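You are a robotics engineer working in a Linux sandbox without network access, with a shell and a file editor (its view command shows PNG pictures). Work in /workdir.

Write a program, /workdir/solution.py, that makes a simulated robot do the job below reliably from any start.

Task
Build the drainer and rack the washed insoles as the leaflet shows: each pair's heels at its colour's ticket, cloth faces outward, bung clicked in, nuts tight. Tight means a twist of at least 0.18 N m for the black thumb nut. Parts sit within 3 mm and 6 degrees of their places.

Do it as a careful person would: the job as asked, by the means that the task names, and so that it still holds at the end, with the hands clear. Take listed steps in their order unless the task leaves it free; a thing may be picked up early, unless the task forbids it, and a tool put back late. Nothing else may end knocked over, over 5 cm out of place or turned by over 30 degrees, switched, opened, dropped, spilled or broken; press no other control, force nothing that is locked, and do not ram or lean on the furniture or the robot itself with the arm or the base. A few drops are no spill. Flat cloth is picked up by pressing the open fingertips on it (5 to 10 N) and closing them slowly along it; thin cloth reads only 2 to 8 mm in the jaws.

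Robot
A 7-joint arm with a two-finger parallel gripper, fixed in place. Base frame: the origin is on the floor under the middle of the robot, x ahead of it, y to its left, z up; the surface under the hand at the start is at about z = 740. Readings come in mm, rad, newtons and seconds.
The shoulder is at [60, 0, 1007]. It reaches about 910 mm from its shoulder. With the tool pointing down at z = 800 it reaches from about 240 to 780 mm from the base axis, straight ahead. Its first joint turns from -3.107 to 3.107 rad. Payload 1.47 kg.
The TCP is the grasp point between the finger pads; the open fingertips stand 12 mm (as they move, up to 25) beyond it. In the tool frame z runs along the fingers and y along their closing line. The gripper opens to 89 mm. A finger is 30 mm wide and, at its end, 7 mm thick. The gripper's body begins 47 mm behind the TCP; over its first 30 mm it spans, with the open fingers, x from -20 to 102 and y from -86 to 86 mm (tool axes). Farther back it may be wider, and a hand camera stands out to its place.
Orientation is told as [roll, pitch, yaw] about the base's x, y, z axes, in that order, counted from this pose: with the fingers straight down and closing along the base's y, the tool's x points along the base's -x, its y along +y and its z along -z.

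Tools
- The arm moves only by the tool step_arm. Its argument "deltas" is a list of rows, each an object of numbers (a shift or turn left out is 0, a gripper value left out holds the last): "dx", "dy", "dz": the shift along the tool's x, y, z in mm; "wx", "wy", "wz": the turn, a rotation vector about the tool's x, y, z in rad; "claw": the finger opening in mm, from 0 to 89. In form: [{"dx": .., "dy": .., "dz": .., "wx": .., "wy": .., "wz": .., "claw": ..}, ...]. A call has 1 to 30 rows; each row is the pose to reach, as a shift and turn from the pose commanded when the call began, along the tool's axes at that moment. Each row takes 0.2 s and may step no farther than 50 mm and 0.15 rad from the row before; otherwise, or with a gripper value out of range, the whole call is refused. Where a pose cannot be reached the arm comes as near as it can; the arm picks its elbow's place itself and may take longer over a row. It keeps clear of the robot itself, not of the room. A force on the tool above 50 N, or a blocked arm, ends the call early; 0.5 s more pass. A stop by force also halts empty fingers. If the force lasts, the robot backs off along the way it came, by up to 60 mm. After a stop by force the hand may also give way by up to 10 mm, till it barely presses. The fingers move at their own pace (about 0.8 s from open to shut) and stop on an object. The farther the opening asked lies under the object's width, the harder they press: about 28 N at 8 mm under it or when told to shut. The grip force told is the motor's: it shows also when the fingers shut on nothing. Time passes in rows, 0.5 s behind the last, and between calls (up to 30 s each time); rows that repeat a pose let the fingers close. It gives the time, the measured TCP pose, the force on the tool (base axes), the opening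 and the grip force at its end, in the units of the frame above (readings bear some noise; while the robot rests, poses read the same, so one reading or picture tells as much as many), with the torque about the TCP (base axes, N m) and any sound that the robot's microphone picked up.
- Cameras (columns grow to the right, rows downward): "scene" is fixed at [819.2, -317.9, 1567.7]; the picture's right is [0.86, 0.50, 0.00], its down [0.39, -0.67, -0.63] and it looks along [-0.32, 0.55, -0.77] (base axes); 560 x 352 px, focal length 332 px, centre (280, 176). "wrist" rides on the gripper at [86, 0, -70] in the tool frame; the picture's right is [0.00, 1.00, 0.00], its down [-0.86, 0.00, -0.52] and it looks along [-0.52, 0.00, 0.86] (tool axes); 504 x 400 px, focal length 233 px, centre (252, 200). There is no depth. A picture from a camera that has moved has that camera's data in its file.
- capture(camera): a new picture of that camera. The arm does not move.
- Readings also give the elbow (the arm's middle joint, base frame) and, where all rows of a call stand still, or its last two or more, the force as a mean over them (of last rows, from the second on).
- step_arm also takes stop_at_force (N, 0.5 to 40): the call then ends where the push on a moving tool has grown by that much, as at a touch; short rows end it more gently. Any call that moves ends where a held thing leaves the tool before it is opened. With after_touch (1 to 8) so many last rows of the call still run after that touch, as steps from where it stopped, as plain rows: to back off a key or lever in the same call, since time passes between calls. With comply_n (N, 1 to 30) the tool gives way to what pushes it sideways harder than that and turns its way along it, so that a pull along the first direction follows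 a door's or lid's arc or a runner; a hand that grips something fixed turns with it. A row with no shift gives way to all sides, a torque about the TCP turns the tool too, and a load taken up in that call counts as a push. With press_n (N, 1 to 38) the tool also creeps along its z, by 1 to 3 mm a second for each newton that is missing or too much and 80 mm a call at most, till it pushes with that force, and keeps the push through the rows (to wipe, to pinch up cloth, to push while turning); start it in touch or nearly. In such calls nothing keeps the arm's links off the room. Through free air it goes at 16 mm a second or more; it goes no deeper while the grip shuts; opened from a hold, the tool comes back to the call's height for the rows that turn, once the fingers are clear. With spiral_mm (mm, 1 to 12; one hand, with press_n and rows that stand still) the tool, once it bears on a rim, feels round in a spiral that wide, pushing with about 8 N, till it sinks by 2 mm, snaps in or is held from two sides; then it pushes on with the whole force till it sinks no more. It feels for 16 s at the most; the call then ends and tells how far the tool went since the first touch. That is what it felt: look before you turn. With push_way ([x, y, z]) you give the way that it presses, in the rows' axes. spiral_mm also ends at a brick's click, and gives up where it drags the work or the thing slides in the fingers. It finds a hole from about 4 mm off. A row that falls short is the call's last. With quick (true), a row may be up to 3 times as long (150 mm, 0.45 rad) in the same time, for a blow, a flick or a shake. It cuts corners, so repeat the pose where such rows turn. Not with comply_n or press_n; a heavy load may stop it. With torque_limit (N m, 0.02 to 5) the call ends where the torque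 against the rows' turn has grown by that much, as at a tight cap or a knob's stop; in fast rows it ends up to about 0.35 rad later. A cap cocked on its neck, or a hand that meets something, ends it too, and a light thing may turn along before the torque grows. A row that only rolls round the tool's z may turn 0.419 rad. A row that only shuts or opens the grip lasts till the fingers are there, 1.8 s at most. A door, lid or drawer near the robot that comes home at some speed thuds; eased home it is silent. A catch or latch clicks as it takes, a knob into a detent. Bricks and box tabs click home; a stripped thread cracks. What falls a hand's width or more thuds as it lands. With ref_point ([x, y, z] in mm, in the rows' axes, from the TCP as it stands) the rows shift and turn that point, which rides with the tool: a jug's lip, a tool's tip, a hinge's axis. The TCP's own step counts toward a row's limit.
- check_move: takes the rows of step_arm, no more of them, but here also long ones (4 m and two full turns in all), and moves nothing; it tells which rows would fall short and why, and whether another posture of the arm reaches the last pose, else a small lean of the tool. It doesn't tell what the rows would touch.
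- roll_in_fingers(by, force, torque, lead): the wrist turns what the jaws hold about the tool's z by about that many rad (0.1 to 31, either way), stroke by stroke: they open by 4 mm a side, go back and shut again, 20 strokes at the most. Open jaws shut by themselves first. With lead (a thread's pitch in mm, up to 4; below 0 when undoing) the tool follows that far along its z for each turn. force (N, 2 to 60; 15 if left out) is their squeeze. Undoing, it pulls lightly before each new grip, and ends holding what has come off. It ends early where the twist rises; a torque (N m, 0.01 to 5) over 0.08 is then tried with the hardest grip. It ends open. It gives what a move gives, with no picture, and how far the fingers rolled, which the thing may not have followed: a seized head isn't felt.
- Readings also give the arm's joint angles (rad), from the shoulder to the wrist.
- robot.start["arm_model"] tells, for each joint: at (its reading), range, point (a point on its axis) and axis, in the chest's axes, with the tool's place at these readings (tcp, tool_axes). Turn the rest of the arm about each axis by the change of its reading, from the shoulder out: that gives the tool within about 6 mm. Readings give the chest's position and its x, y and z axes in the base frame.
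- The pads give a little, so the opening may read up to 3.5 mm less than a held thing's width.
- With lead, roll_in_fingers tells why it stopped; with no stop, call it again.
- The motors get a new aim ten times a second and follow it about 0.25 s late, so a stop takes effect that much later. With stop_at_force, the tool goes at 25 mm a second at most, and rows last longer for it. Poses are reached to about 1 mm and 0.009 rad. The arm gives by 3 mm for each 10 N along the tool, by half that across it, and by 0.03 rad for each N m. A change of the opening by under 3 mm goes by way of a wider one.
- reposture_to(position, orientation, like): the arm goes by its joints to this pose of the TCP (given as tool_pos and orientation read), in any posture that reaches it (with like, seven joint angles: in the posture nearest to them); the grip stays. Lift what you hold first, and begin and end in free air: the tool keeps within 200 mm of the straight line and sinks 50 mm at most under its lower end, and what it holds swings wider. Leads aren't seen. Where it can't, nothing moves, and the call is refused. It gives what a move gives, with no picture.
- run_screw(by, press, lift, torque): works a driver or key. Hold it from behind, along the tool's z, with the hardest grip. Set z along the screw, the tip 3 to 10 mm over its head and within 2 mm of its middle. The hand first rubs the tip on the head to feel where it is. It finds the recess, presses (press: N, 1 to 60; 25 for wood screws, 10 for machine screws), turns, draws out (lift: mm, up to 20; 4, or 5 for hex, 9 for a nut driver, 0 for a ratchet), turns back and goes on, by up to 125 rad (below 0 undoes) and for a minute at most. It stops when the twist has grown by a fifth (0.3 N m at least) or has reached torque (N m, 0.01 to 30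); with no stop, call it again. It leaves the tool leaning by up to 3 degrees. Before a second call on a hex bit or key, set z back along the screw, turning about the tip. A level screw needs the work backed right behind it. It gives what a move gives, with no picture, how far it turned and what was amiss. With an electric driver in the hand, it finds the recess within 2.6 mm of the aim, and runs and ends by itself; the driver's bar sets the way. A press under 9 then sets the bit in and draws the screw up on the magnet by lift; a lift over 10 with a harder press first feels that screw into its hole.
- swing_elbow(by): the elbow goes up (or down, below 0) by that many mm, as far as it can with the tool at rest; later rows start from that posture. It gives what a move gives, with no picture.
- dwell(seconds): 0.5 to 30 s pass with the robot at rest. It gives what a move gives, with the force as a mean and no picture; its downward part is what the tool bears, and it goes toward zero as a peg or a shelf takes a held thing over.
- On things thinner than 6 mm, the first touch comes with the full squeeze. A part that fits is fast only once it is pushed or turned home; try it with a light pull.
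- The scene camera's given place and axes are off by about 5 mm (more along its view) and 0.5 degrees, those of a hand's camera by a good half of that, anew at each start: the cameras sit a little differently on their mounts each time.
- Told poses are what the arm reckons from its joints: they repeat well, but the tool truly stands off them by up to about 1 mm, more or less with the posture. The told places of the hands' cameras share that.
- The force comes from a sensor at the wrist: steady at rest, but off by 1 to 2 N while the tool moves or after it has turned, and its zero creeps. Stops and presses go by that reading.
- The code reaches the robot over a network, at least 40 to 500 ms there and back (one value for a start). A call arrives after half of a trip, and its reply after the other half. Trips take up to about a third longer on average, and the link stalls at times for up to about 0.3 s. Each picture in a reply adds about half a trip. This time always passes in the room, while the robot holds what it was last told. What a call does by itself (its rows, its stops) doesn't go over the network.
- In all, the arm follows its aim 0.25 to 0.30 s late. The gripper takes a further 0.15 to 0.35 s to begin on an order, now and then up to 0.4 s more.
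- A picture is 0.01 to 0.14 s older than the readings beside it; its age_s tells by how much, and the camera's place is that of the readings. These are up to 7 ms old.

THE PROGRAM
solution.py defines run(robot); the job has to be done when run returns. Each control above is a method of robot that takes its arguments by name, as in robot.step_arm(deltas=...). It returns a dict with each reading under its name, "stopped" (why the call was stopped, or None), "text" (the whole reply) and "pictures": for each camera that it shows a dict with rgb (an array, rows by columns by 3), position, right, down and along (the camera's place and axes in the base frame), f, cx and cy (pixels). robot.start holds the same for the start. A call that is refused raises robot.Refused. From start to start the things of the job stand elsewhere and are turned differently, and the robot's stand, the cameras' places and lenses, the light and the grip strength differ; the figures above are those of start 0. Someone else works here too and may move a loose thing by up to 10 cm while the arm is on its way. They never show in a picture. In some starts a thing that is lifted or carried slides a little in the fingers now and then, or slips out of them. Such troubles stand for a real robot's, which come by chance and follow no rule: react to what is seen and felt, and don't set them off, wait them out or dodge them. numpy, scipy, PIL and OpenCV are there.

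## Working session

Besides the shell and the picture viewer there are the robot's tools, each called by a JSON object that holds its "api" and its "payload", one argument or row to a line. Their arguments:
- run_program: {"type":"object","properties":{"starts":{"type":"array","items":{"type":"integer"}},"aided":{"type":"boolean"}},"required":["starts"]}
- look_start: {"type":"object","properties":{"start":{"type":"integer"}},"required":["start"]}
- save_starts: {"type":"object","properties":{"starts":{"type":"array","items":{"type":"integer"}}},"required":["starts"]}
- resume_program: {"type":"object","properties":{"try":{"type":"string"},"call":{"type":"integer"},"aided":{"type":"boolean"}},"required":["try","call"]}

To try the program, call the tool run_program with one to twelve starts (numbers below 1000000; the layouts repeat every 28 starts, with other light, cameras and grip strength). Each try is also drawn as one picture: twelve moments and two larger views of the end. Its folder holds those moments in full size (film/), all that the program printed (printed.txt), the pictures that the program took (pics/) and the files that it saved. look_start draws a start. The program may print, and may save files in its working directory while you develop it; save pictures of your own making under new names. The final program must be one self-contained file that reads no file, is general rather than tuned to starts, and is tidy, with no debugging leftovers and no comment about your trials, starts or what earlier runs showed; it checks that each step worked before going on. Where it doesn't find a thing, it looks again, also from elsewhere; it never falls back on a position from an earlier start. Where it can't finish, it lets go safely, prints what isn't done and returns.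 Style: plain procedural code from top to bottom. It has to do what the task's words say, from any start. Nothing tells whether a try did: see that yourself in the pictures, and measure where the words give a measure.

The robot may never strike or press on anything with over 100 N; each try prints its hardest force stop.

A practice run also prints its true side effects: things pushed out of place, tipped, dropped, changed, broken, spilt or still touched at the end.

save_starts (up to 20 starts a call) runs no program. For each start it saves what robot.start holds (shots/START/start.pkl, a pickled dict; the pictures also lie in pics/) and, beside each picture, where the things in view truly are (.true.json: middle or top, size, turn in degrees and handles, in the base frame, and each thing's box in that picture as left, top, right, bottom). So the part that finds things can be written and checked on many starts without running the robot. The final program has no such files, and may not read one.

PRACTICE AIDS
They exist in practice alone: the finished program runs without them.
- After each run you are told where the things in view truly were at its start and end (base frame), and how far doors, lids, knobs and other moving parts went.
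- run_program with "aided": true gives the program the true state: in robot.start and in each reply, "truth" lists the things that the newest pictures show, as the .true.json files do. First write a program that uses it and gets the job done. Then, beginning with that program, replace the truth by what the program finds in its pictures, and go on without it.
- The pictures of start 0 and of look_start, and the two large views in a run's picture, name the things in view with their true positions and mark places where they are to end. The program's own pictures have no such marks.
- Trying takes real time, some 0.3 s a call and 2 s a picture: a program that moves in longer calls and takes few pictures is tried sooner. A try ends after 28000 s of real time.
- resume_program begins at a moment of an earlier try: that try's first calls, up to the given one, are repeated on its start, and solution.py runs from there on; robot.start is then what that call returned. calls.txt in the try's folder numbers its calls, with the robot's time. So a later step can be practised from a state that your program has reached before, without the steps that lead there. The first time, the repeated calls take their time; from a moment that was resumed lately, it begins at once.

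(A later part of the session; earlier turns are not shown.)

```bash
cd /workdir && cat src/i_work.py
```

```text
# ---------------------------------------------------------------- taking and setting parts

def close_look(part, tool, opening):
    """A view of a part from above the pose at which the tool will grip it."""
    stands = [raised(tool, 60 if part['kind'] in HALF_SPAN else 25)]
    if part['kind'] in ('comb', 'handle'):
        # Its place along its length is sure only where both ends show.
        stands = [within_reach(raised(tool @ pose(ahead), up)) for up in (60, 110, 170) for ahead in (0, 25, 50)]
        ends = apply(part['pose'], feet_of(part) * 1.13 + (0, 0, part['points'][:, 2].max()))
        obstacles = obstacles_for(None)
        stands = [stand for stand in stands if visit_cost(stand, opening, obstacles, 0) < np.inf
                  and all(-0.82 < y / z < 0.68 for _, y, z in apply(inv(stand @ STATE['mount']), ends))] + stands[6:7]
    return look_from(stands[0])


def reach_for(part, grip, opening):
    """Bring the open fingers round a part, after a last close look at it."""
    kind, before = part['kind'], part['pose']
    jaws = np.array([[(-15, -opening / 2 - 9, -30), (15, opening / 2 + 9, fingertip(opening))]])
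    clear = next(back for back in itertools.count(10, 2)
                 if gaps(jaws, apply(inv(backed(before @ grip, back)) @ before, part['points']))[0] > 6)
    climb()
    set_claw(opening)
    if on_end(part) or kind == 'nut' and part['base']:
        travel(within_reach(backed(before @ grip, clear)))
    else:
        view = close_look(part, backed(before @ grip, clear), opening)
        score = confirm(part, [view], dict(insole=ACROSS_SLOT, handle=(30, 30, 1, 1e-5, 1e-5, 0.3)).get(kind))
        dev(' seen', score, (inv(before) @ part['pose'])[:3, 3]); dev_draw(view, [part]) #DEV
        if score < SEEN:
            part['base'] = None
            raise RuntimeError('it is not where it was')
        if kind == 'comb':
            count_teeth(part, [view])
        part['pose'] = raised(part['pose'], before[2, 3] - part['pose'][2, 3])
    tool = part['pose'] @ grip
    move(backed(tool, clear))
    if feel(tool, 6) and norm((STATE['tool'] - tool)[:3, 3]) > 2.5:
        part['misses'] += (tool,)
        raise RuntimeError('the fingers met something')
    settle(tool, [(0, 0, 15)], 0.6)


def take(part, plan):
    """Pick a part up by the planned grip."""
    grip, width = leaned(plan['grip'], plan['lean'], plan['width']), plan['width']
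    reach_for(part, grip, plan['opening'])
    set_claw(0)
    dev(' gripped', STATE['opening']) #DEV
    if not 0.7 * width < STATE['opening'] < width + 2.5 + 20 * abs(plan['lean']):
        set_claw(plan['opening'])
        part['misses'] += (STATE['aim'],)
        raise RuntimeError('the fingers did not get hold of it')
    lag = inv(part['pose'] @ grip) @ STATE['tool']
    if part['base'] or part['kind'] != 'insole' or 'home' not in part:
        part['home'] = part['pose'], part['base']
    part['base'] = None
    STATE.update(held=part, width=width,
                 in_hand=inv(plan['grip'] @ twist(lag[:3, 3] * (1, 0, 1), turn_of(lag) * (0, 1, 0))))
    move(raised(STATE['aim'], FREEING.get(part['kind'], 20)), 12)


def feet_of(part):
    return lattice((-1, 1), [0], [0]) * HALF_SPAN.get(part['kind'], 0)


def height_over(target):
    return (STATE['tool'] @ STATE['in_hand'])[2, 3] - target[2, 3]


def press(force, spiral):
    return follow([STATE['aim']] * 5, press_n=force, spiral_mm=spiral, push_way=(-STATE['aim'][2, :3]).tolist())


def release(part, frame, base):
    part.update(pose=frame, base=base)
    STATE['held'] = None
    set_claw(STATE['width'] + 10)
    move(within_reach(backed(STATE['aim'], 36)), 13)


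def set_down(part, frame, base=None):
    tool = frame @ inv(STATE['in_hand'])
    travel(raised(tool, 60 if base else 25))
    if not feel(raised(tool, 8), 4):
        settle(raised(tool, 8), apply(STATE['in_hand'], feet_of(part)), 0.8)
        feel(raised(STATE['aim'], -22), 3)
    dev(' set down', height_over(frame)) #DEV
    release(part, frame, base)


def put_aside():
    """Let go of what is held where it is safe: an insole where it came from, all else on the bare table."""
    part = STATE['held']
    obstacles = obstacles_for(part)
    for spot in free_spots(part, np.eye(4)) if part['kind'] != 'insole' else []:
        if visit_cost(spot @ inv(STATE['in_hand']), STATE['width'] + 10, obstacles, 25) < 2:
            set_down(part, spot)
            return
    set_down(part, *part['home'])


def pushes_of(part):
    """Ways to push a part to where it has more room or is nearer, best first: a frame with x against the push, and how far."""
    obstacles, points, centre, pushes = obstacles_for(part), apply(part['pose'], part['points']), middle_of(part), []
    for yaw in np.arange(0, 12, 3 if size_of(part).max() > 50 else 1) * np.pi / 6:
        frame = pose(*centre[:2], points[:, 2].min(), yaw_of(part['pose']) + yaw)
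        local, near = apply(inv(frame), points), apply(inv(frame), obstacles)
        low, high = local.min(0), local.max(0)
        ahead = near[(near[:, 0] < low[0] + 3) & (near[:, 1] > low[1] + 2) & (near[:, 1] < high[1] - 2), 0]
        waist = np.clip([[low, high]], -35, 35) + [[(0, 0, -9), (0, 0, 999)]]
        for distance in np.arange(20, min(low[0] - ahead.max(initial=-999) - 8, 161), 10):
            goal = apply(frame, (-distance, 0, 0))
            if inland(goal) > min(inland(centre), 20):
                room = min(gaps(waist, near + (distance, 0, 0))[0], 25)
                pushes.append((room - max(norm((goal - SHOULDER)[:2]), 680) / 4 - distance / 20, frame, distance))
    return [push[1:] for push in sorted(pushes, key=lambda push: -push[0])]


def nudge(part):
    """Push a part that no grip can reach along the ground, with the fingertips behind it."""
    obstacles, points = obstacles_for(part), apply(part['pose'], part['points'])
    for frame, distance in pushes_of(part):
        side = int(apply(inv(frame), points)[:, 1].max() / 40)
        for along, heading, pitch in lattice(sorted(range(-side, side + 1), key=abs), (0, 3.14, 1.57, -1.57, 0.4, -0.4),
                                             np.arange(10) / 10):
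            tool = frame @ tool_at((0, 40 * along, 2), heading, pitch) @ pose(15 * (pitch > 0), 0, -fingertip(4))
            while gaps(hand_boxes(4), apply(inv(tool), points)).min() < 5:
                tool = pose(*2 * frame[:3, 0]) @ tool
            path = [pose(*-push * frame[:3, 0]) @ tool for push in np.linspace(0, distance + 5, 6)]
            if all(visit_cost(step, 4, obstacles, 20) < np.inf for step in path):
                dev(' NUDGE', -distance * frame[:2, 0], along, heading, pitch) #DEV
                climb()
                set_claw(4)
                travel(raised(tool, 20))
                if not feel(tool, 4):
                    feel(path[-1], 5)
                move(raised(STATE['aim'], 20))
                return
    raise LookupError(f"no way to grip the {part['colour']} {part['kind']} was found")


def slot_spots(insole, slope):
    """Poses for an insole with one end in a free slot of a comb and the other end raised by the slope."""
    pan, spots = first_of('pan'), []
    racked = [(inv(pan['pose']) @ item['pose'])[0, 3] for item in THINGS if item['kind'] == 'insole' and item['base'] is pan]
    for x, side, end in lattice(range(-98, 99, 28), (1, -1), (1, -1)):
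        if all(abs(x - other) > 14 for other in racked) and (slope or side == -1 == end):
            spots.append(pan['pose'] @ pose(x, 60 * side, FLOOR + 14 + 7 * slope, side * end * np.pi / 2)
                         @ twist(turn=(0, end * slope, 0)) @ pose(7 * side - 65 if end > 0 else 76))
    return spots


def resting_places(part):
    """Lists of poses at which a part may be set down on the way to its seat, the most upright first."""
    rests = rests_of(part)
    if part['kind'] == 'insole':
        flat = twist((0, 0, 3), (np.pi / 2 * np.sign(part['pose'][2, 1]), 0, 0)) @ pose(z=-40)
        return [slot_spots(part, slope) for slope in (0, 0.6, 0.8)] + [free_spots(part, flat)]
    if part['kind'] == 'comb':
        # A comb on its side is stood on end, where its faces can be gripped.
        rests[1:1] = [twist((0, 0, 119), (0, np.pi / 2, 0)) @ pose(0, 0, -24, flip) for flip in (0, np.pi)]
    if part['kind'] == 'handle':
        # A handle on its edge is tilted till it will fall flat.
        rests[1:] = [twist((0, 0, 13 * np.sin(1)), (1, 0, 0))]
    return [free_spots(part, rest) for rest in rests]


def fetch(part):
    """Bring a part that no grip can take straight to its seat to a better place; tell whether there was a way."""
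    if part['kind'] in ROUND and part['pose'][2, 2] < -0.99:
        part['pose'] = pose(*part['pose'][:3, 3], bearing_of(part['pose'][:3, 3]) + np.pi / 2) @ DOWN
    part['fetched_from'] += (part['pose'],)
    leans = sorted(0.07 * np.arange(-5, 6), key=abs)[:11 if part['kind'] == 'comb' else 7]
    grips = grips_of(part) + (fallen_grips(part) if part['pose'][2, 2] < 0.98 else [])
    for dearest, spots in itertools.product((5, np.inf), resting_places(part)):
        spots = [spot for spot in spots
                 if all(norm((spot - old)[2, :3]) > 0.3 or norm((spot - old)[:2, 3]) > 50 for old in part['fetched_from'])]
        plan = choose_grip(part, grips, spots, 25, leans, dearest)
        if plan:
            dev(' FETCH', show(plan['target']), plan['target'][2, 2], (plan['target'] @ plan['grip'])[:3, 2]) #DEV
            take(part, plan)
            set_down(part, plan['target'])
            return True
    return False


def ease_on(target):
    """Lower the handle over the rods one end first, a millimetre at a time, shifting the end that meets its rod."""
    misses, height, unloaded = [0, 0], ENTRY['handle'] + 9, None
    while height > ENTRY['handle'] - 14:
        if max(misses) >= 20:
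            return
        x, y = np.add(SHIFTS[misses[0]], (0.4 * np.sin(misses[1]), 0))
        swing = (0, 0.9, -0.9, 0.4, -0.4, 1.8, -1.8, 2.7, -2.7)[misses[1] % 9] / (2 * ROD_X)
        tool = target @ pose(x - ROD_X, y, height, swing) @ twist(turn=(0, -0.035, 0)) @ pose(ROD_X) @ inv(STATE['in_hand'])
        if unloaded is None:
            move(tool)
            note(STATE['robot'].dwell(seconds=1))
            unloaded = STATE['force'], STATE['torque']
        follow([tool])
        force, torque = STATE['force'] - unloaded[0], STATE['torque'] - unloaded[1]
        moment = (torque + np.cross(STATE['tool'][:3, 3] - apply(target, (0, 0, 26)), force) / 1000) @ target[:3, 1]
        end = int(moment < 0)
        load = 0.4 * force[2] + 0.6 * abs(moment) / (ROD_X / 1000)
        dev('  settle ease', height, force[2], moment, load) #DEV
        if load > 0.8 and height + 10 * end > ENTRY['handle'] - 4.5:
            dev(' miss', end, height, load) #DEV
            misses[end], height = misses[end] + 1, height + 2.5
            follow([raised(tool, 2.5)])
        else:
            height -= 1
    feel(target @ pose(x - ROD_X, y, 11, swing) @ pose(ROD_X) @ inv(STATE['in_hand']), 5)
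    feel(raised(STATE['aim'], -15), 5)
    dev(' eased', height_over(target), STATE['force'] - unloaded[0], STATE['torque'] - unloaded[1]) #DEV
    if height_over(target) > 3:
        # It may rest on the step below the rods' threads.
        press(10, 1.5)


def peck(part, target):
    """Lower the held part into its seat; where it meets the rim, lift it and try again a little to the side."""
    kind, heading = part['kind'], pose(yaw=yaw_of(STATE['aim']))
    entry, over = ENTRY[kind], ENTRY[kind] + 9
    for x, y in SHIFTS[:1 if kind == 'insole' else 24]:
        above = pose(*apply(heading, (x, y, over))) @ target @ inv(STATE['in_hand'])
        if not feel(above, 4):
            settle(above, apply(STATE['in_hand'], feet_of(part)), 0.7 if kind in HALF_SPAN else 0.5)
            if not feel(raised(STATE['aim'], entry - 6 - over), 2.5, 1.0):
                feel(raised(STATE['aim'], -entry), 4)
        if PLAY[kind] < height_over(target) < entry - 4 and kind != 'post':
            feel(raised(STATE['aim'], -height_over(target) - 6), 9)
        dev(' felt', height_over(target), x, y) #DEV
        if height_over(target) < max(PLAY[kind], entry - 25):
            return
        over = max(height_over(target), entry) + 4
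        move(raised(STATE['aim'], over - height_over(target)), 8)


def put(part, seat):
    """Feel the held part into its seat in the pan and let it go there."""
    pan, kind, entry = first_of('pan'), part['kind'], ENTRY[part['kind']]
    before, above = pan['pose'], raised(pan['pose'] @ seat @ inv(STATE['in_hand']), entry + 30)
    view = look_from(above)
    score = confirm(pan, [view])
    dev(' pan', score, show(pan['pose'])); dev_draw(view, [part, pan]) #DEV
    if score < SEEN:
        locate(pan)
        if shift_since(pan, before) > 1:
            raise RuntimeError('the pan is not where it was')
        travel(above)
    target, play = pan['pose'] @ seat, PLAY[kind]
    move(raised(target @ inv(STATE['in_hand']), entry + 14))
    if kind == 'handle':
        ease_on(target)
    else:
        peck(part, target)
    dev(' home', height_over(target)) #DEV
    if height_over(target) > play or kind == 'bung' and 'snap' not in press(30, 4)['text']:
        move(raised(STATE['tool'], entry + 12 - min(height_over(target), entry)), 8)
        raise RuntimeError('it did not go home')
    release(part, target, pan)


def is_seated(part, seat):
    """Look whether a part sits in its place; an insole is looked at from both sides."""
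    pan, insole = first_of('pan'), part['kind'] == 'insole'
    views = [overview(middle_of(part) + side * pan['pose'][:3, 0]) for side in ((130, -130) if insole else (0,))]
    confirm(pan, views)
    score = confirm(part, views, IN_SLOT if insole else None)
    offset = (inv(pan['pose'] @ seat) @ part['pose'])[:2, 3]
    dev(' placed', score, offset); dev_draw(views[-1], [part, pan]) #DEV
    if score < SEEN:
        part['base'] = None
        return False
    if norm(offset) > (6 if part['kind'] in ('post', 'handle') else 3) or insole and abs(offset[0]) > 1.7:
        return False
    part['pose'] = part['pose'] if insole else pan['pose'] @ seat
    return True


def stroke_of(nut):
    """The least pitched grip on a nut that can swing well round its rod, and how far it swings to each side."""
    obstacles, best = obstacles_for(nut), (None, 0.0)
    down = raised(nut['pose'], min(nut['turned'] / (2 * np.pi) - THREAD, 0))
    for pitch in np.arange(7) * 0.14:
        grip, swing = grip_at(0, 2.5, 0, pitch, 7, 27), 0.0
        while swing < 1.3 and all(visit_cost(down @ pose(yaw=side * (swing + 0.2)) @ grip, 37, obstacles, 25) < np.inf
                                  for side in (-1, 1)):
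            swing += 0.1
        best = max(best, (grip, swing), key=lambda entry: entry[1])
        if swing > 0.85:
            break
    if best[1] < 0.3:
        raise RuntimeError('the hand cannot turn round the rod')
    return best


def tighten(nut):
    """Run a nut down its rod stroke by stroke, then turn it in small steps till the wrist feels it tight."""
    nut['pose'] = pose(*nut['pose'][:3, 3], bearing_of(nut['pose'][:3, 3]))
    grip, swing = stroke_of(nut)
    dev(' stroke', np.arcsin(grip[2, 0]), swing) #DEV
    reach_for(nut, grip, 37)
    trim, snug, peak = pose(*(STATE['aim'] - nut['pose'] @ grip)[:3, 3]), False, 0.0
    top, last = raised(nut['pose'], min(nut['turned'] / (2 * np.pi), THREAD)), nut['turned'] + 2 * np.pi * (THREAD + 3)
    while peak < TIGHT:
        angles = np.linspace(swing, -swing, int(2 * swing / (0.04 if snug else 0.14)) + 2)
        drops = np.minimum((nut['turned'] + swing - angles) / (2 * np.pi), THREAD)
        path = [trim @ raised(top, -drop) @ pose(yaw=angle) @ grip for angle, drop in zip(angles, drops)]
        move_round(path[0], nut['pose'][:3, 3])
        unloaded = twist_about(nut)
        set_claw(0)
        if abs(STATE['opening'] - 27) > 3:
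            set_claw(37)
            nut['base'] = nut['base'] if nut['turned'] else None
            raise RuntimeError('the fingers did not get hold of it')
        if snug:
            twists = [] #DEV
            for frame in path[1:]:
                follow([frame])
                peak = max(peak, twist_about(nut) - unloaded)
                twists.append(twist_about(nut) - unloaded) #DEV
                if peak > TIGHT + 0.07:
                    break
            dev(' twists', nut['turned'], np.array(twists)) #DEV
            snug = peak > 0.1
        else:
            snug = bool(follow(path[1:], torque_limit=0.12)['stopped'])
            dev('  settle stroke', nut['turned'], snug, STATE['force'], twist_about(nut) - unloaded) #DEV
        nut['turned'] += abs(turn_of(STATE['tool'] @ inv(path[0]))[2])
        nut['pose'] = raised(top, -min(nut['turned'] / (2 * np.pi), THREAD))
        set_claw(37)
        if nut['turned'] > last:
            nut.update(pose=rolled(nut, nut['pose'], np.pi), turned=0.0)
            raise RuntimeError('it turns without getting tight, so it will be tried the other way up')
    move(within_reach(raised(STATE['aim'], 30)), 13)
    if nut['turned'] < 2 * np.pi * (THREAD - 3):
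        raise RuntimeError('it jams before it is down')


def twist_about(nut):
    lever = (STATE['tool'][:3, 3] - nut['pose'][:3, 3]) / 1000
    return (STATE['torque'] + np.cross(lever, STATE['force']))[2]


def move_round(goal, centre):
    """Go to the goal on an arc round the upright through the centre."""
    turn = turn_of(STATE['aim'] @ inv(goal))[2]
    angles = np.linspace(turn, 0, int(abs(turn) / 0.14) + 2)[1:]
    if follow([pose(*centre, angle) @ pose(*-centre) @ goal for angle in angles])['stopped']:
        raise RuntimeError('the turn back was stopped')


def install(part, seat):
    """Bring a part to its seat, trying again after whatever goes wrong; tell whether it is there."""
    pan, kind, disturbed = first_of('pan'), part['kind'], False
    for _ in range(ATTEMPTS):
        try:
            if STATE['held'] is not None:
                put_aside()
            if part['base'] is not pan:
                locate(part, disturbed)
            elif kind == 'nut' and part['pose'][2, 2] > 0:
                tighten(part)
                return True
            targets = [pan['pose'] @ seat @ turn for turn in turns_of(part)]
            plan = choose_grip(part, grips_of(part), targets, ENTRY[kind] + 14)
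            if plan is None:
                disturbed = kind == 'insole'  # it sinks into the slots as it is let go
                if not fetch(part):
                    nudge(part)
                    disturbed = True
                continue
            place, disturbed = inv(pan['pose']) @ plan['target'], True
            take(part, plan)
            put(part, place)
            # The bung was heard to click in; a nut is judged as it is tightened.
            if kind == 'bung' or kind != 'nut' and is_seated(part, place):
                return True
        except RuntimeError as trouble:
            print(f"Trouble with the {part['colour']} {kind}: {trouble}.")
            dev(' TROUBLE', trouble) #DEV
            disturbed = True
    return False


def steps():
    """The parts with their seats in the pan's frame, in the leaflet's order."""
    def parts(kind, colour=None):
        found = [item for item in THINGS if item['kind'] == kind and colour in (None, item['colour'])]
        return sorted(found, key=lambda item: -item.get('cloth', 0))

    order = [(first_of('bung'), pose(z=9))]
    order += zip(parts('comb'), (pose(0, 60, FLOOR), pose(0, -60, FLOOR)))
    order += [(parts('ticket', colour)[0], pose(x, SLOT_Y, FLOOR + 2)) for colour, x in zip(PAIRS, SLOTS)]
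    for colour, x in zip(PAIRS, SLOTS):
        order += zip(parts('insole', colour), [pose(x + side, 15.7, FLOOR + 14, np.pi / 2) for side in (-14, 14)])
    order += zip(parts('post'), (pose(-ROD_X, 0, FLOOR), pose(ROD_X, 0, FLOOR)))
    order += [(first_of('handle'), pose(z=FLOOR + 135))]
    order += zip(parts('nut'), [pose(x, 0, FLOOR + 147 + THREAD) for x in (-ROD_X, ROD_X)])
    return order


def clear_hand():
    """Set down what is still held, open the fingers a little and raise the hand."""
    try:
        if STATE['held'] is not None:
            put_aside()
        set_claw(STATE['opening'] + 8)
        follow(way_up(STATE['aim'], 130))
    except (RuntimeError, STATE['robot'].Refused) as trouble:
        print(f'The hand could not get clear: {trouble}.')


def run(robot):
    THINGS.clear()
    STATE.update(robot=robot, arm=robot.start['arm_model'], table=740.0, gain=np.ones(3), held=None)
    note(robot.start)
    picture, camera = robot.start['pictures']['wrist'], np.eye(4)
    camera[:3] = np.c_[picture['right'], picture['down'], picture['along'], picture['position']]
    STATE.update(aim=STATE['tool'], mount=inv(STATE['tool']) @ twist(camera[:3, 3], turn_of(camera)))
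    left = ['the whole job']
    try:
        survey()
        order = steps()
        left = [f"{part['colour']} {part['kind']}" for part, _ in order]
        for part, seat in order:
            dev('STEP', part['colour'], part['kind'], show(part['pose'])) #DEV
            if not install(part, seat):
                break
            left.pop(0)
    except (LookupError, RuntimeError, robot.Refused) as trouble:
        print(f'Stopped: {trouble}.')
        dev(' STOPPED', trouble) #DEV
    clear_hand()
    print(f"Not done: {', '.join(left)}." if left else 'The drainer is built and the insoles are racked.')
```

```bash
cd /workdir && cat src/0_head.py src/a_geom.py src/b_models.py src/c_edges.py
```

```text
"""Build the insole drainer and rack the insoles as the leaflet shows.

Every thing is a set of prisms with a pose (a 4 x 4 frame, in mm). Things are found by their colours in
the wrist camera's pictures and placed exactly by their edges. Each part is looked at again before it is
gripped and before it is set in, is felt home, and is looked at once more afterwards.
"""
import functools
import itertools

import cv2
import numpy as np
from numpy.linalg import inv, norm
from scipy.ndimage import maximum_filter1d
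from scipy.optimize import linear_sum_assignment
from scipy.spatial.transform import Rotation

SHOULDER = np.array([60.0, 0.0, 1007.0])
MAST = 1.75  # the bearing beyond which the folded arm would meet the robot's own mast
DOWN = np.diag([1.0, -1.0, -1.0, 1.0])
COLOURS = dict(table=(195, 190, 165), steel=(196, 199, 194), black=(56, 56, 53), hole=(20, 20, 18),
               slot=(85, 85, 82), white=(232, 237, 227), red=(169, 57, 48), teal=(59, 131, 121),
               wood=(183, 150, 103), green=(22, 84, 55), foam=(105, 102, 88), grey=(120, 117, 108),
               blue=(75, 110, 162), orange=(197, 117, 63), purple=(113, 87, 140),
               sole=(151, 147, 127), lit_foam=(235, 238, 215), dim_white=(205, 212, 205), dim_teal=(58, 84, 72))
PAIRS = dict(grey=268, blue=258, orange=250, purple=240)  # lengths, in the leaflet's order from the left
SOLE = [(-100, 0), (-111, 2.2), (-120.5, 8.5), (-126.8, 18), (-129, 29), (-126.8, 40), (-120.5, 49.5), (-111, 55.8),
        (-100, 58), (-55, 58), (-15, 58), (10, 68), (38, 81), (62, 85), (85, 83), (105, 77), (120, 68),
        (127, 59), (129, 50), (126, 39), (117, 26), (103, 13.5), (85, 4), (65, 0)]  # outline at length 258
SLOTS = (-84, -28, 28, 84)  # the tickets' places along the pan's rail
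FLOOR, RAIL, SLOT_Y, ROD_TOP, ROD_X = 8.0, 21.2, -131.1, 169.0, 138.0  # from the middle of the pan's underside

# How far a fit may move a thing: shifts (mm) and turns (rad) along and about x, y and z.
ON_TABLE = (30, 30, 0.01, 1e-5, 1e-5, 0.3)
IN_SLOT = (5, 2, 0.01, 0.03, 1e-5, 0.03)
ACROSS_SLOT = (0.01, 2, 0.01, 0.03, 1e-5, 0.03)
UNROLLED = (10, 10, 10, 1e-5, 0.3, 0.3)
FREELY = (10, 10, 10, 0.3, 0.3, 0.3)

HOLLOW = dict(pan=(152, 144), tub=(143, 124))  # half lengths and widths
ROUND = ('bung', 'nut', 'post')
FREEING = dict(insole=90, post=80)  # how far a part goes straight up to come free
ENTRY = dict(bung=6, comb=21, ticket=11, insole=34, post=161, handle=26, nut=7)  # how far it goes into its seat
# How much too high the hand may stop when a part that slid in the fingers is home.
PLAY = dict(bung=13, comb=4, ticket=8, insole=31, post=12, handle=6, nut=4.5)
# The tilts about its x at which a fallen part comes to rest.
TIPS = dict(bung=(0.876, 1.834, np.pi), **dict.fromkeys(('comb', 'ticket', 'post', 'handle', 'nut'), (np.pi / 2,)))
HALF_SPAN = dict(comb=115, handle=ROD_X, insole=60)  # from the middle of a long part to where it is seated
# Shifts at which to feel for a seat: mostly along the pads, since a part can slide only that way.
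SHIFTS = sorted(itertools.product(np.arange(-5.6, 6), (0, 0.9, -0.9)), key=lambda xy: np.hypot(xy[0] - 0.5, 3 * xy[1]))
THREAD = 6.8  # mm of thread that a nut runs down, at 1 mm a turn
TIGHT = 0.22  # N m felt at the wrist: the 0.18 asked for and a margin
ATTEMPTS = 12  # at each part
SEEN = 0.3  # the share of its edges that must show for a thing to count as seen

STATE = {}
THINGS = []


# ---------------------------------------------------------------- poses and shapes

def pose(x=0.0, y=0.0, z=0.0, yaw=0.0):
    c, s = np.cos(yaw), np.sin(yaw)
    return np.array([[c, -s, 0, x], [s, c, 0, y], [0, 0, 1, z], [0, 0, 0, 1.0]])


def twist(shift=(0, 0, 0), turn=(0, 0, 0)):
    frame = np.eye(4)
    frame[:3, :3] = Rotation.from_rotvec(np.array(turn, float)).as_matrix()
    frame[:3, 3] = shift
    return frame


def apply(frame, points):
    return np.asarray(points, float) @ frame[:3, :3].T + frame[:3, 3]


def raised(frame, height):
    return pose(z=height) @ frame


def turn_of(frame):
    return Rotation.from_matrix(frame[:3, :3]).as_rotvec()


def yaw_of(frame):
    return np.arctan2(frame[1, 0], frame[0, 0])


def unit(vectors):
    return vectors / np.maximum(norm(vectors, axis=-1, keepdims=True), 1e-9)


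def rectangle(x0, x1, y0, y1):
    return [(x0, y0), (x1, y0), (x1, y1), (x0, y1)]


def circle(radius, x=0.0, y=0.0, corners=20):
    angles = np.arange(corners) * 2 * np.pi / corners
    return np.c_[x + radius * np.cos(angles), y + radius * np.sin(angles)]


def prism(outline, low, high, colour, axis=2, caps=None):
    """An outline drawn out along z (axis 2) or y (axis 1), with points along all its edges."""
    outline = np.array(outline, float)
    ahead = np.roll(outline, -1, 0)
    if np.sum(outline[:, 0] * ahead[:, 1] - outline[:, 1] * ahead[:, 0]) < 0:
        outline = outline[::-1]
    sides = np.roll(outline, -1, 0) - outline
    normals = unit(np.c_[sides[:, 1], -sides[:, 0], np.zeros(len(sides))])
    rows = []
    for i, (corner, side) in enumerate(zip(outline, sides)):
        count = int(norm(side) ** 0.7 / 1.9) + 1
        for part in (np.arange(count) + 0.5) / count:
            rows.append([(*(corner + part * side), high), (*unit(side), 0), normals[i], (0, 0, 1)])
            if high - low > 0.5:
                rows.append([(*(corner + part * side), low), (*unit(side), 0), normals[i], (0, 0, -1)])
        count = int((high - low) ** 0.7 / 1.9 + 0.5)
        for part in (np.arange(count) + 0.5) / max(count, 1):
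            rows.append([(*corner, low + part * (high - low)), (0, 0, 1), normals[i - 1], normals[i]])
    order = [0, 1, 2] if axis == 2 else [0, 2, 1]
    bounds = np.array([(*outline.min(0), low), (*outline.max(0), high)])
    return dict(outline=outline, sides=sides, order=order, bounds=bounds, edges=np.array(rows)[:, :, order],
                normals=np.vstack([normals, (0, 0, -1), (0, 0, 1)])[:, order],
                colours=np.array([COLOURS[colour]] * len(sides) + [COLOURS[caps or colour]] * 2, float),
                shades=np.array([0.35] * len(sides) + [0.55 if caps else 0.35] * 2))


def bored(radius, bore, low, high, colour):
    return [prism(circle(radius), low, high, colour), prism(circle(bore), high, high + 0.05, 'hole')]


def thing(kind, solids, frame, **more):
    edges = np.vstack([solid['edges'] for solid in solids])
    return dict(kind=kind, solids=solids, pose=frame, edges=edges, points=edges[:, 0], **more)


def bounds_of(item):
    return np.array([item['points'].min(0), item['points'].max(0)])


def size_of(item):
    return np.ptp(item['points'], axis=0)


def middle_of(item):
    return apply(item['pose'], bounds_of(item).mean(0))


def on_end(item):
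    return item['kind'] == 'comb' and abs(item['pose'][2, 0]) > 0.9


def others_than(item):
    return [other for other in THINGS if item is None or other['solids'] is not item['solids']]


def set_pose(item, frame):
    """Give a thing a new pose; what stands on it goes along."""
    for other in THINGS:
        if other['base'] is item:
            set_pose(other, frame @ inv(item['pose']) @ other['pose'])
    item['pose'] = frame


def cast(things, eye, rays):
    """For each ray the distance to the nearest surface, its shaded colour and the index of its thing."""
    depth = np.where(rays[:, 2] < -1e-3, (STATE['table'] - eye[2]) / np.minimum(rays[:, 2], -1e-3), 1e5) + 1.0
    colour = np.tile(np.array(COLOURS['table'], float), (len(rays), 1))
    owner = np.full(len(rays), -1)
    for index, item in enumerate(things):
        start, ways = apply(inv(item['pose']), eye), rays @ item['pose'][:3, :3] + 1e-9
        for solid in item['solids']:
            origin, way = start[solid['order']], ways[:, solid['order']]
            first, second = (solid['bounds'][0] - origin) / way, (solid['bounds'][1] - origin) / way
            enter, leave = np.minimum(first, second), np.maximum(first, second)
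            near = np.flatnonzero(np.maximum(enter.max(1), 0) < np.minimum(leave.min(1), depth))
            if not len(near):
                continue
            way, enter, leave = way[near], enter[near, 2:], leave[near, 2:]
            offset, sides = solid['outline'] - origin[:2], solid['sides']
            cross = way[:, :1] * sides[:, 1] - way[:, 1:2] * sides[:, 0] + 1e-15
            reach = (offset[:, 0] * sides[:, 1] - offset[:, 1] * sides[:, 0]) / cross
            part = (offset[:, 0] * way[:, 1:2] - offset[:, 1] * way[:, :1]) / cross
            crossed = (part >= 0) & (part < 1) & (reach > enter)
            hits = np.where(crossed & (reach < leave) & (reach > 0), reach, np.inf)
            on_cap = (crossed.sum(1) % 2 == 1) & (enter[:, 0] > 0)
            face = np.where(on_cap, len(sides) + (way[:, 2] < 0), hits.argmin(1))
            reach = np.where(on_cap, enter[:, 0], hits.min(1))
            closer = reach < depth[near]
            near, face = near[closer], face[closer]
            upward = np.clip(solid['normals'][face] @ item['pose'][2, :3], 0, 1)
            depth[near], owner[near] = reach[closer], index
            colour[near] = solid['colours'][face] * (1 - solid['shades'][face] * (1 - upward))[:, None]
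    return depth, colour, owner


# ---------------------------------------------------------------- the things of the job

def pan_solids():
    rim = [(152, -119), (152, 144.6), (-152, 144.6), (-152, -119), (-149.5, -119), (-149.5, 142.2), (149.5, 142.2),
           (149.5, -119)]
    bracket = [(110.2, -11.6), (123.7, -11.6), (123.7, 11.6), (110.2, 11.6), (110.2, 7.9), (120, 7.9), (120, -7.9),
               (110.2, -7.9)]
    solids = [prism(rectangle(-151, 151, -142, 143), 0, FLOOR, 'steel'), prism(rim, 0, 18.2, 'steel'),
              prism(rectangle(-151.6, 151.6, -142.6, -119), 0, RAIL, 'steel'), *bored(13, 6.4, FLOOR, 15, 'steel')]
    solids += [prism(rectangle(x - 12.4, x + 12.4, SLOT_Y - 3.3, SLOT_Y + 3.3), RAIL, RAIL + 0.05, 'slot')
               for x in SLOTS]
    for side in (-1, 1):
        solids += [prism(circle(3.9, side * ROD_X), FLOOR, 149, 'steel'),
                   prism(circle(3.5, side * ROD_X), 149, ROD_TOP, 'steel')]
        solids += [prism([(side * x, y + row) for x, y in bracket], FLOOR, 28.8, 'black') for row in (-60, 60)]
    return solids


def comb_solids():
    outline = [(119, 48), (119, 0), (-119, 0), (-119, 48)]
    for x in np.arange(-98, 99, 28):
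        outline += [(x - 8, 48), (x - 4, 42), (x - 4, 14), (x + 4, 14), (x + 4, 42), (x + 8, 48)]
    return [prism(outline, -7, 7, 'white', axis=1)]


def tub_solids():
    corner = circle(17, 126, 107, 12)[:4]
    rim = np.vstack([corner, corner[::-1] * (-1, 1), -corner, corner[::-1] * (1, -1), corner[:1]])
    return [prism(np.vstack([rim, rim[::-1] * 0.97]), 0, 40, 'green'), prism(rim[:-1] * 0.97, 0, 8, 'green')]


def model(kind, colour=None):
    """A thing of the given kind, with its origin in the middle of its underside."""
    stands = dict(strip=(88, 16, 13.5), stand=(53.5, 22, 10), block=(21, 21, 13))
    colour = colour or dict(pan='steel', comb='white', tub='green', bung='red', nut='black', post='black',
                            handle='teal', leaflet='white').get(kind, 'wood')
    if kind in stands:
        x, y, z = stands[kind]
        solids = [prism(rectangle(-x, x, -y, y), 0, z, colour)]
    elif kind == 'bung':
        solids = [prism(circle(radius), low, high, colour) for radius, low, high in ((6, 0, 6), (11, 6, 9), (7.5, 9, 22))]
    elif kind == 'nut':
        solids = bored(13.5, 4, 0, 12.7, colour)
    elif kind == 'post':
        solids = bored(9, 4.4, 0, 135, colour)
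    elif kind == 'handle':
        solids = [prism(rectangle(-152, 152, -13, 13), 0, 12, colour)]
        solids += [prism(circle(4.4, x), 12, 12.05, 'hole') for x in (-ROD_X, ROD_X)]
    elif kind == 'ticket':
        solids = [prism(rectangle(-12, 12, -3, 3), 0, 40, colour)]
    elif kind == 'insole':
        solids = [prism(np.array(SOLE) * PAIRS[colour] / 258, -3, 3, colour, axis=1, caps='sole')]
    elif kind == 'leaflet':
        solids = [prism([(0, 0), (156, 271), (159, 269), (4, 0)], -218, 218, colour, axis=1)]
    else:
        solids = dict(pan=pan_solids, comb=comb_solids, tub=tub_solids)[kind]()
    item = thing(kind, solids, np.eye(4), colour=colour, base=None, turned=0.0, misses=(), fetched_from=())
    if kind == 'leaflet':
        item['points'] = lattice(range(0, 157, 6), range(-216, 217, 12), [0]) @ [[1, 0, 1.73], [0, 1, 0], [0, 0, 0]]
    return item


def lattice(xs, ys, zs):
    return np.array(list(itertools.product(xs, ys, zs)), float)


def marks_of(item):
    """Groups of points of a standing thing where a colour should (weight above 0) or should not show."""
    kind, teeth = item['kind'], np.arange(-112, 113, 28)
    if kind == 'pan':
        return [('black', 1.0, lattice((-120, 120), (-69, -60, -51, 51, 60, 69), [20])),
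                ('black', -1.0, lattice((-120, -90, 90, 120), (-90, -30, 30, 90), [20])),
                ('steel', 0.5, lattice((-135, -45, 45, 135), (-100, -30, 30, 100), [20]))]
    if kind == 'comb':
        return [('bright', 1.0, lattice(teeth, (-2, 2), [47])), ('bright', -0.6, lattice(teeth[1:] - 14, (-2, 2), [47])),
                ('bright', -0.2, lattice(teeth, (-13, 13), [47])), ('pale', 0.4, lattice(teeth[1:] - 14, [0], [47]))]
    if kind == 'tub':
        rows = np.arange(-98, 99, 28)
        return [('green', 1.0, lattice((-141, 141), rows, [38])), ('green', -0.5, lattice((-153, 153), rows, [38])),
                ('green', 0.5, lattice(rows, (-122, 122), [38])), ('green', -0.5, lattice(rows, (-140, 140), [38])),
                ('edge', 1.0, lattice(range(-90, 0, 20), rows, [65])),
                ('edge', -1.0, lattice(range(-90, 0, 20), rows[1:] - 14, [65]))]
    if kind == 'leaflet':
        ink = [(50, y) for y in (20, 41, 62, -105, -126, -147)] + [(132, y) for y in range(-168, 169, 84)]
        paper = [(50, y) for y in (115, -30, -70, -180, -200)] + [(132, y) for y in range(-210, 211, 84)]
        return [('bright', weight, np.array([(up / 2, y, up * 0.866) for up, y in places]))
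                for weight, places in ((-0.7, ink), (1.0, paper))]
    height = size_of(item)[2] * (0.7 if kind == 'bung' else 1.0)
    hull = cv2.approxPolyDP(cv2.convexHull(np.float32(item['points'][:, :2])), 1.0, True)[:, 0]
    corners = np.c_[hull, np.full(len(hull), height)]
    sides = np.roll(corners, -1, 0) - corners
    rim = np.vstack([corners + part * sides for part in (0.2, 0.5, 0.8)])
    outward = np.tile(unit(np.cross(sides, (0, 0, 1))), (3, 1))
    marks = [(item['colour'], 1.0, rim - 3.5 * outward), (item['colour'], -1.0, rim + 6 * outward)]
    if kind == 'stand':
        marks.append(('black', 0.5, lattice((-30, 30), [0], (70, 135))))
    return marks


# ---------------------------------------------------------------- fitting shapes to pictures

def view_of(picture, tool, opening):
    """A picture of the wrist camera, with the hand that hides a part of it."""
    solids = [prism(rectangle(-40, 40, -60, 60), -150, -45, 'black')]
    for side in (-1, 1):
        inner, tip = side * (opening / 2 - 1), fingertip(opening)
        solids += [prism(rectangle(-17, 17, inner, inner + side * 19), -30, tip + 2, 'black'),
                   prism(rectangle(-21, 21, inner, inner + side * 50), -80, tip - 42, 'black')]
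    return dict(hand=thing('hand', solids, tool), f=picture['f'], centre=np.array([picture['cx'], picture['cy']]) - 0.5,
                soft=cv2.GaussianBlur(np.float32(picture['rgb'] * STATE['gain']), (0, 0), 0.6))


def fingertip(opening):
    """How far the fingertips stand beyond the TCP."""
    return float(np.interp(opening, (20, 40, 60, 89), (25.5, 24.3, 21, 12.5)))


def camera_of(view):
    return view['hand']['pose'] @ STATE['mount']


def project(view, points):
    local = apply(inv(camera_of(view)), points)
    return local[..., :2] / np.maximum(local[..., 2:], 1.0) * view['f'] + view['centre']


def rays_of(view, pixels):
    flat = (np.asarray(pixels, float) - view['centre']) / view['f']
    return unit(np.c_[flat, np.ones(len(flat))]) @ camera_of(view)[:3, :3].T


def sample(image, pixels, how=cv2.INTER_LINEAR):
    pixels = np.float32(pixels)
    return cv2.remap(image, pixels[..., 0], pixels[..., 1], how, borderMode=cv2.BORDER_REPLICATE)


def inside(view, pixels):
    """Whether pixels lie in the picture, above the rows where the wrist may show."""
    return np.all((pixels > 4) & (pixels < np.array(view['soft'].shape[1::-1]) - (5, 35)), -1)


def seen_edges(view, item):
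    """The edge points of a thing that a view should show: place, picture normal and change of colour."""
    frame, eye = item['pose'], camera_of(view)[:3, 3]
    point, tangent, face1, face2 = item['edges'].transpose(1, 0, 2)
    to_eye = apply(inv(frame), eye) - point
    front1, front2 = np.sum(face1 * to_eye, 1) > 0, np.sum(face2 * to_eye, 1) > 0
    pixel = project(view, apply(frame, point))
    keep = inside(view, pixel) & ((front1 != front2) | (front1 & (np.sum(face1 * face2, 1) < 0.87)))
    point, tangent, pixel, distance = point[keep], tangent[keep], pixel[keep], norm(to_eye[keep], axis=1)
    along = unit(project(view, apply(frame, point + tangent)) - pixel)
    normal = np.c_[-along[:, 1], along[:, 0]]
    scene = [item] + others_than(item) + [view['hand']]
    depth, colour, owner = cast(scene, eye, rays_of(view, np.vstack([pixel + 0.8 * normal, pixel - 0.8 * normal])))
    depth, colour, owner = depth.reshape(2, -1), colour.reshape(2, -1, 3), owner.reshape(2, -1)
    direct = cast(scene, eye, rays_of(view, pixel))[0]
    change = colour[0] - colour[1]
    keep = (direct > distance - 1.0) & (norm(change, axis=1) > 6) & (owner == 0).any(0)
    keep &= ~((owner > 0) & (depth < distance - 4)).any(0)
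    keep &= (owner != len(scene) - 1).all(0) | (norm(change, axis=1) > 60)
    return point[keep], normal[keep], change[keep]


def edge_strength(view, pixel, normal, change, steps):
    """How much the picture looks like the expected edge at the given steps along each normal."""
    places = pixel[:, None] + steps[:, None] * normal[:, None]
    ahead = sample(view['soft'], places + 0.7 * normal[:, None], cv2.INTER_CUBIC)
    behind = sample(view['soft'], places - 0.7 * normal[:, None], cv2.INTER_CUBIC)
    known = norm(change, axis=1) > 105
    strength = np.where(known[:, None], np.sum((ahead - behind) * unit(change)[:, None], 2),
                        norm(ahead - behind, axis=2))
    return np.maximum(strength, 0) / (50 + (ahead + behind).mean((1, 2))[:, None] / 2)


def match_edges(view, frame, edges, reach):
    """For each edge point the step along its normal to the edge in the picture, and the trust in it."""
    point, normal, change = edges
    steps = np.arange(-reach - 0.5, reach + 0.6, 0.5)
    strength = edge_strength(view, project(view, apply(frame, point)), normal, change, steps)
    left, middle, right = strength[:, :-2], strength[:, 1:-1], strength[:, 2:]
    peaks = np.where((middle >= left) & (middle > right), middle, 0)
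    best = np.argmax(peaks ** 0.7 * np.exp(-(steps[1:-1] / reach) ** 2), 1)
    left, middle, right, peak = (a[np.arange(len(best)), best] for a in (left, middle, right, peaks))
    step = steps[best + 1] + 0.25 * np.clip((right - left) / np.maximum(2 * middle - left - right, 1e-6), -1, 1)
    return step, peak ** 2 / (peak ** 2 + 0.1 ** 2)


def edge_rows(view, frame, point, normal):
    """How each edge point moves along its normal with a twist of the thing and of the camera."""
    relative = inv(camera_of(view)) @ frame
    local = apply(relative, point)
    slope = np.c_[normal, -np.sum(normal * local[:, :2], 1) / local[:, 2]] * view['f'] / local[:, 2:]
    own = slope @ relative[:3, :3]
    return np.c_[own, np.cross(point, own)], -np.c_[slope, np.cross(local, slope)]


def fit(item, views, reaches, slack=ON_TABLE, axes=None, mount_slack=(1e-6,) * 6):
    """Move a thing within its slack (and the camera on its mount) till its edges lie on those in the views."""
    axes = pose(*item['pose'][:3, 3]) if axes is None else axes
    local, mount = inv(axes) @ item['pose'], STATE['mount']
    if item['kind'] in ROUND:
        slack = np.r_[slack[:3], np.where(abs(local[:3, 2]) > 0.99, 1e-5, slack[3:])]
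    stiffness, moved = 0.5 / np.r_[slack, mount_slack] ** 2, np.zeros(12)
    for reach in reaches:
        edges = [seen_edges(view, item) for view in views]
        for _ in range(2):
            matrix, vector = np.diag(stiffness), -stiffness * moved
            for view, (point, normal, change) in zip(views, edges):
                if len(point):
                    step, trust = match_edges(view, item['pose'], (point, normal, change), reach)
                    weight = trust / (1 + (3 * step / reach) ** 2) * np.where(norm(change, axis=1) > 105, 1, 0.25)
                    rows = np.hstack(edge_rows(view, item['pose'] @ inv(local), apply(local, point), normal))
                    matrix, vector = matrix + rows.T @ (rows * weight[:, None]), vector + rows.T @ (weight * step)
            moved += np.linalg.solve(matrix, vector)
            set_pose(item, axes @ twist(moved[:3], moved[3:6]) @ local)
            STATE['mount'] = mount @ twist(moved[6:9], moved[9:])
    return agreement(item, views)


def agreement(item, views):
    """The share of a thing's expected edges that the views do show."""
    found, count = 0.0, 2
    for view in views:
        edges = seen_edges(view, item)
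        if len(edges[0]):
            step, trust = match_edges(view, item['pose'], edges, 3)
            weight = np.clip(norm(edges[2], axis=1) / 105, 0.3, 1)
            found, count = found + np.sum(weight * trust * np.exp(-step ** 2)), count + weight.sum()
    return found / count
```

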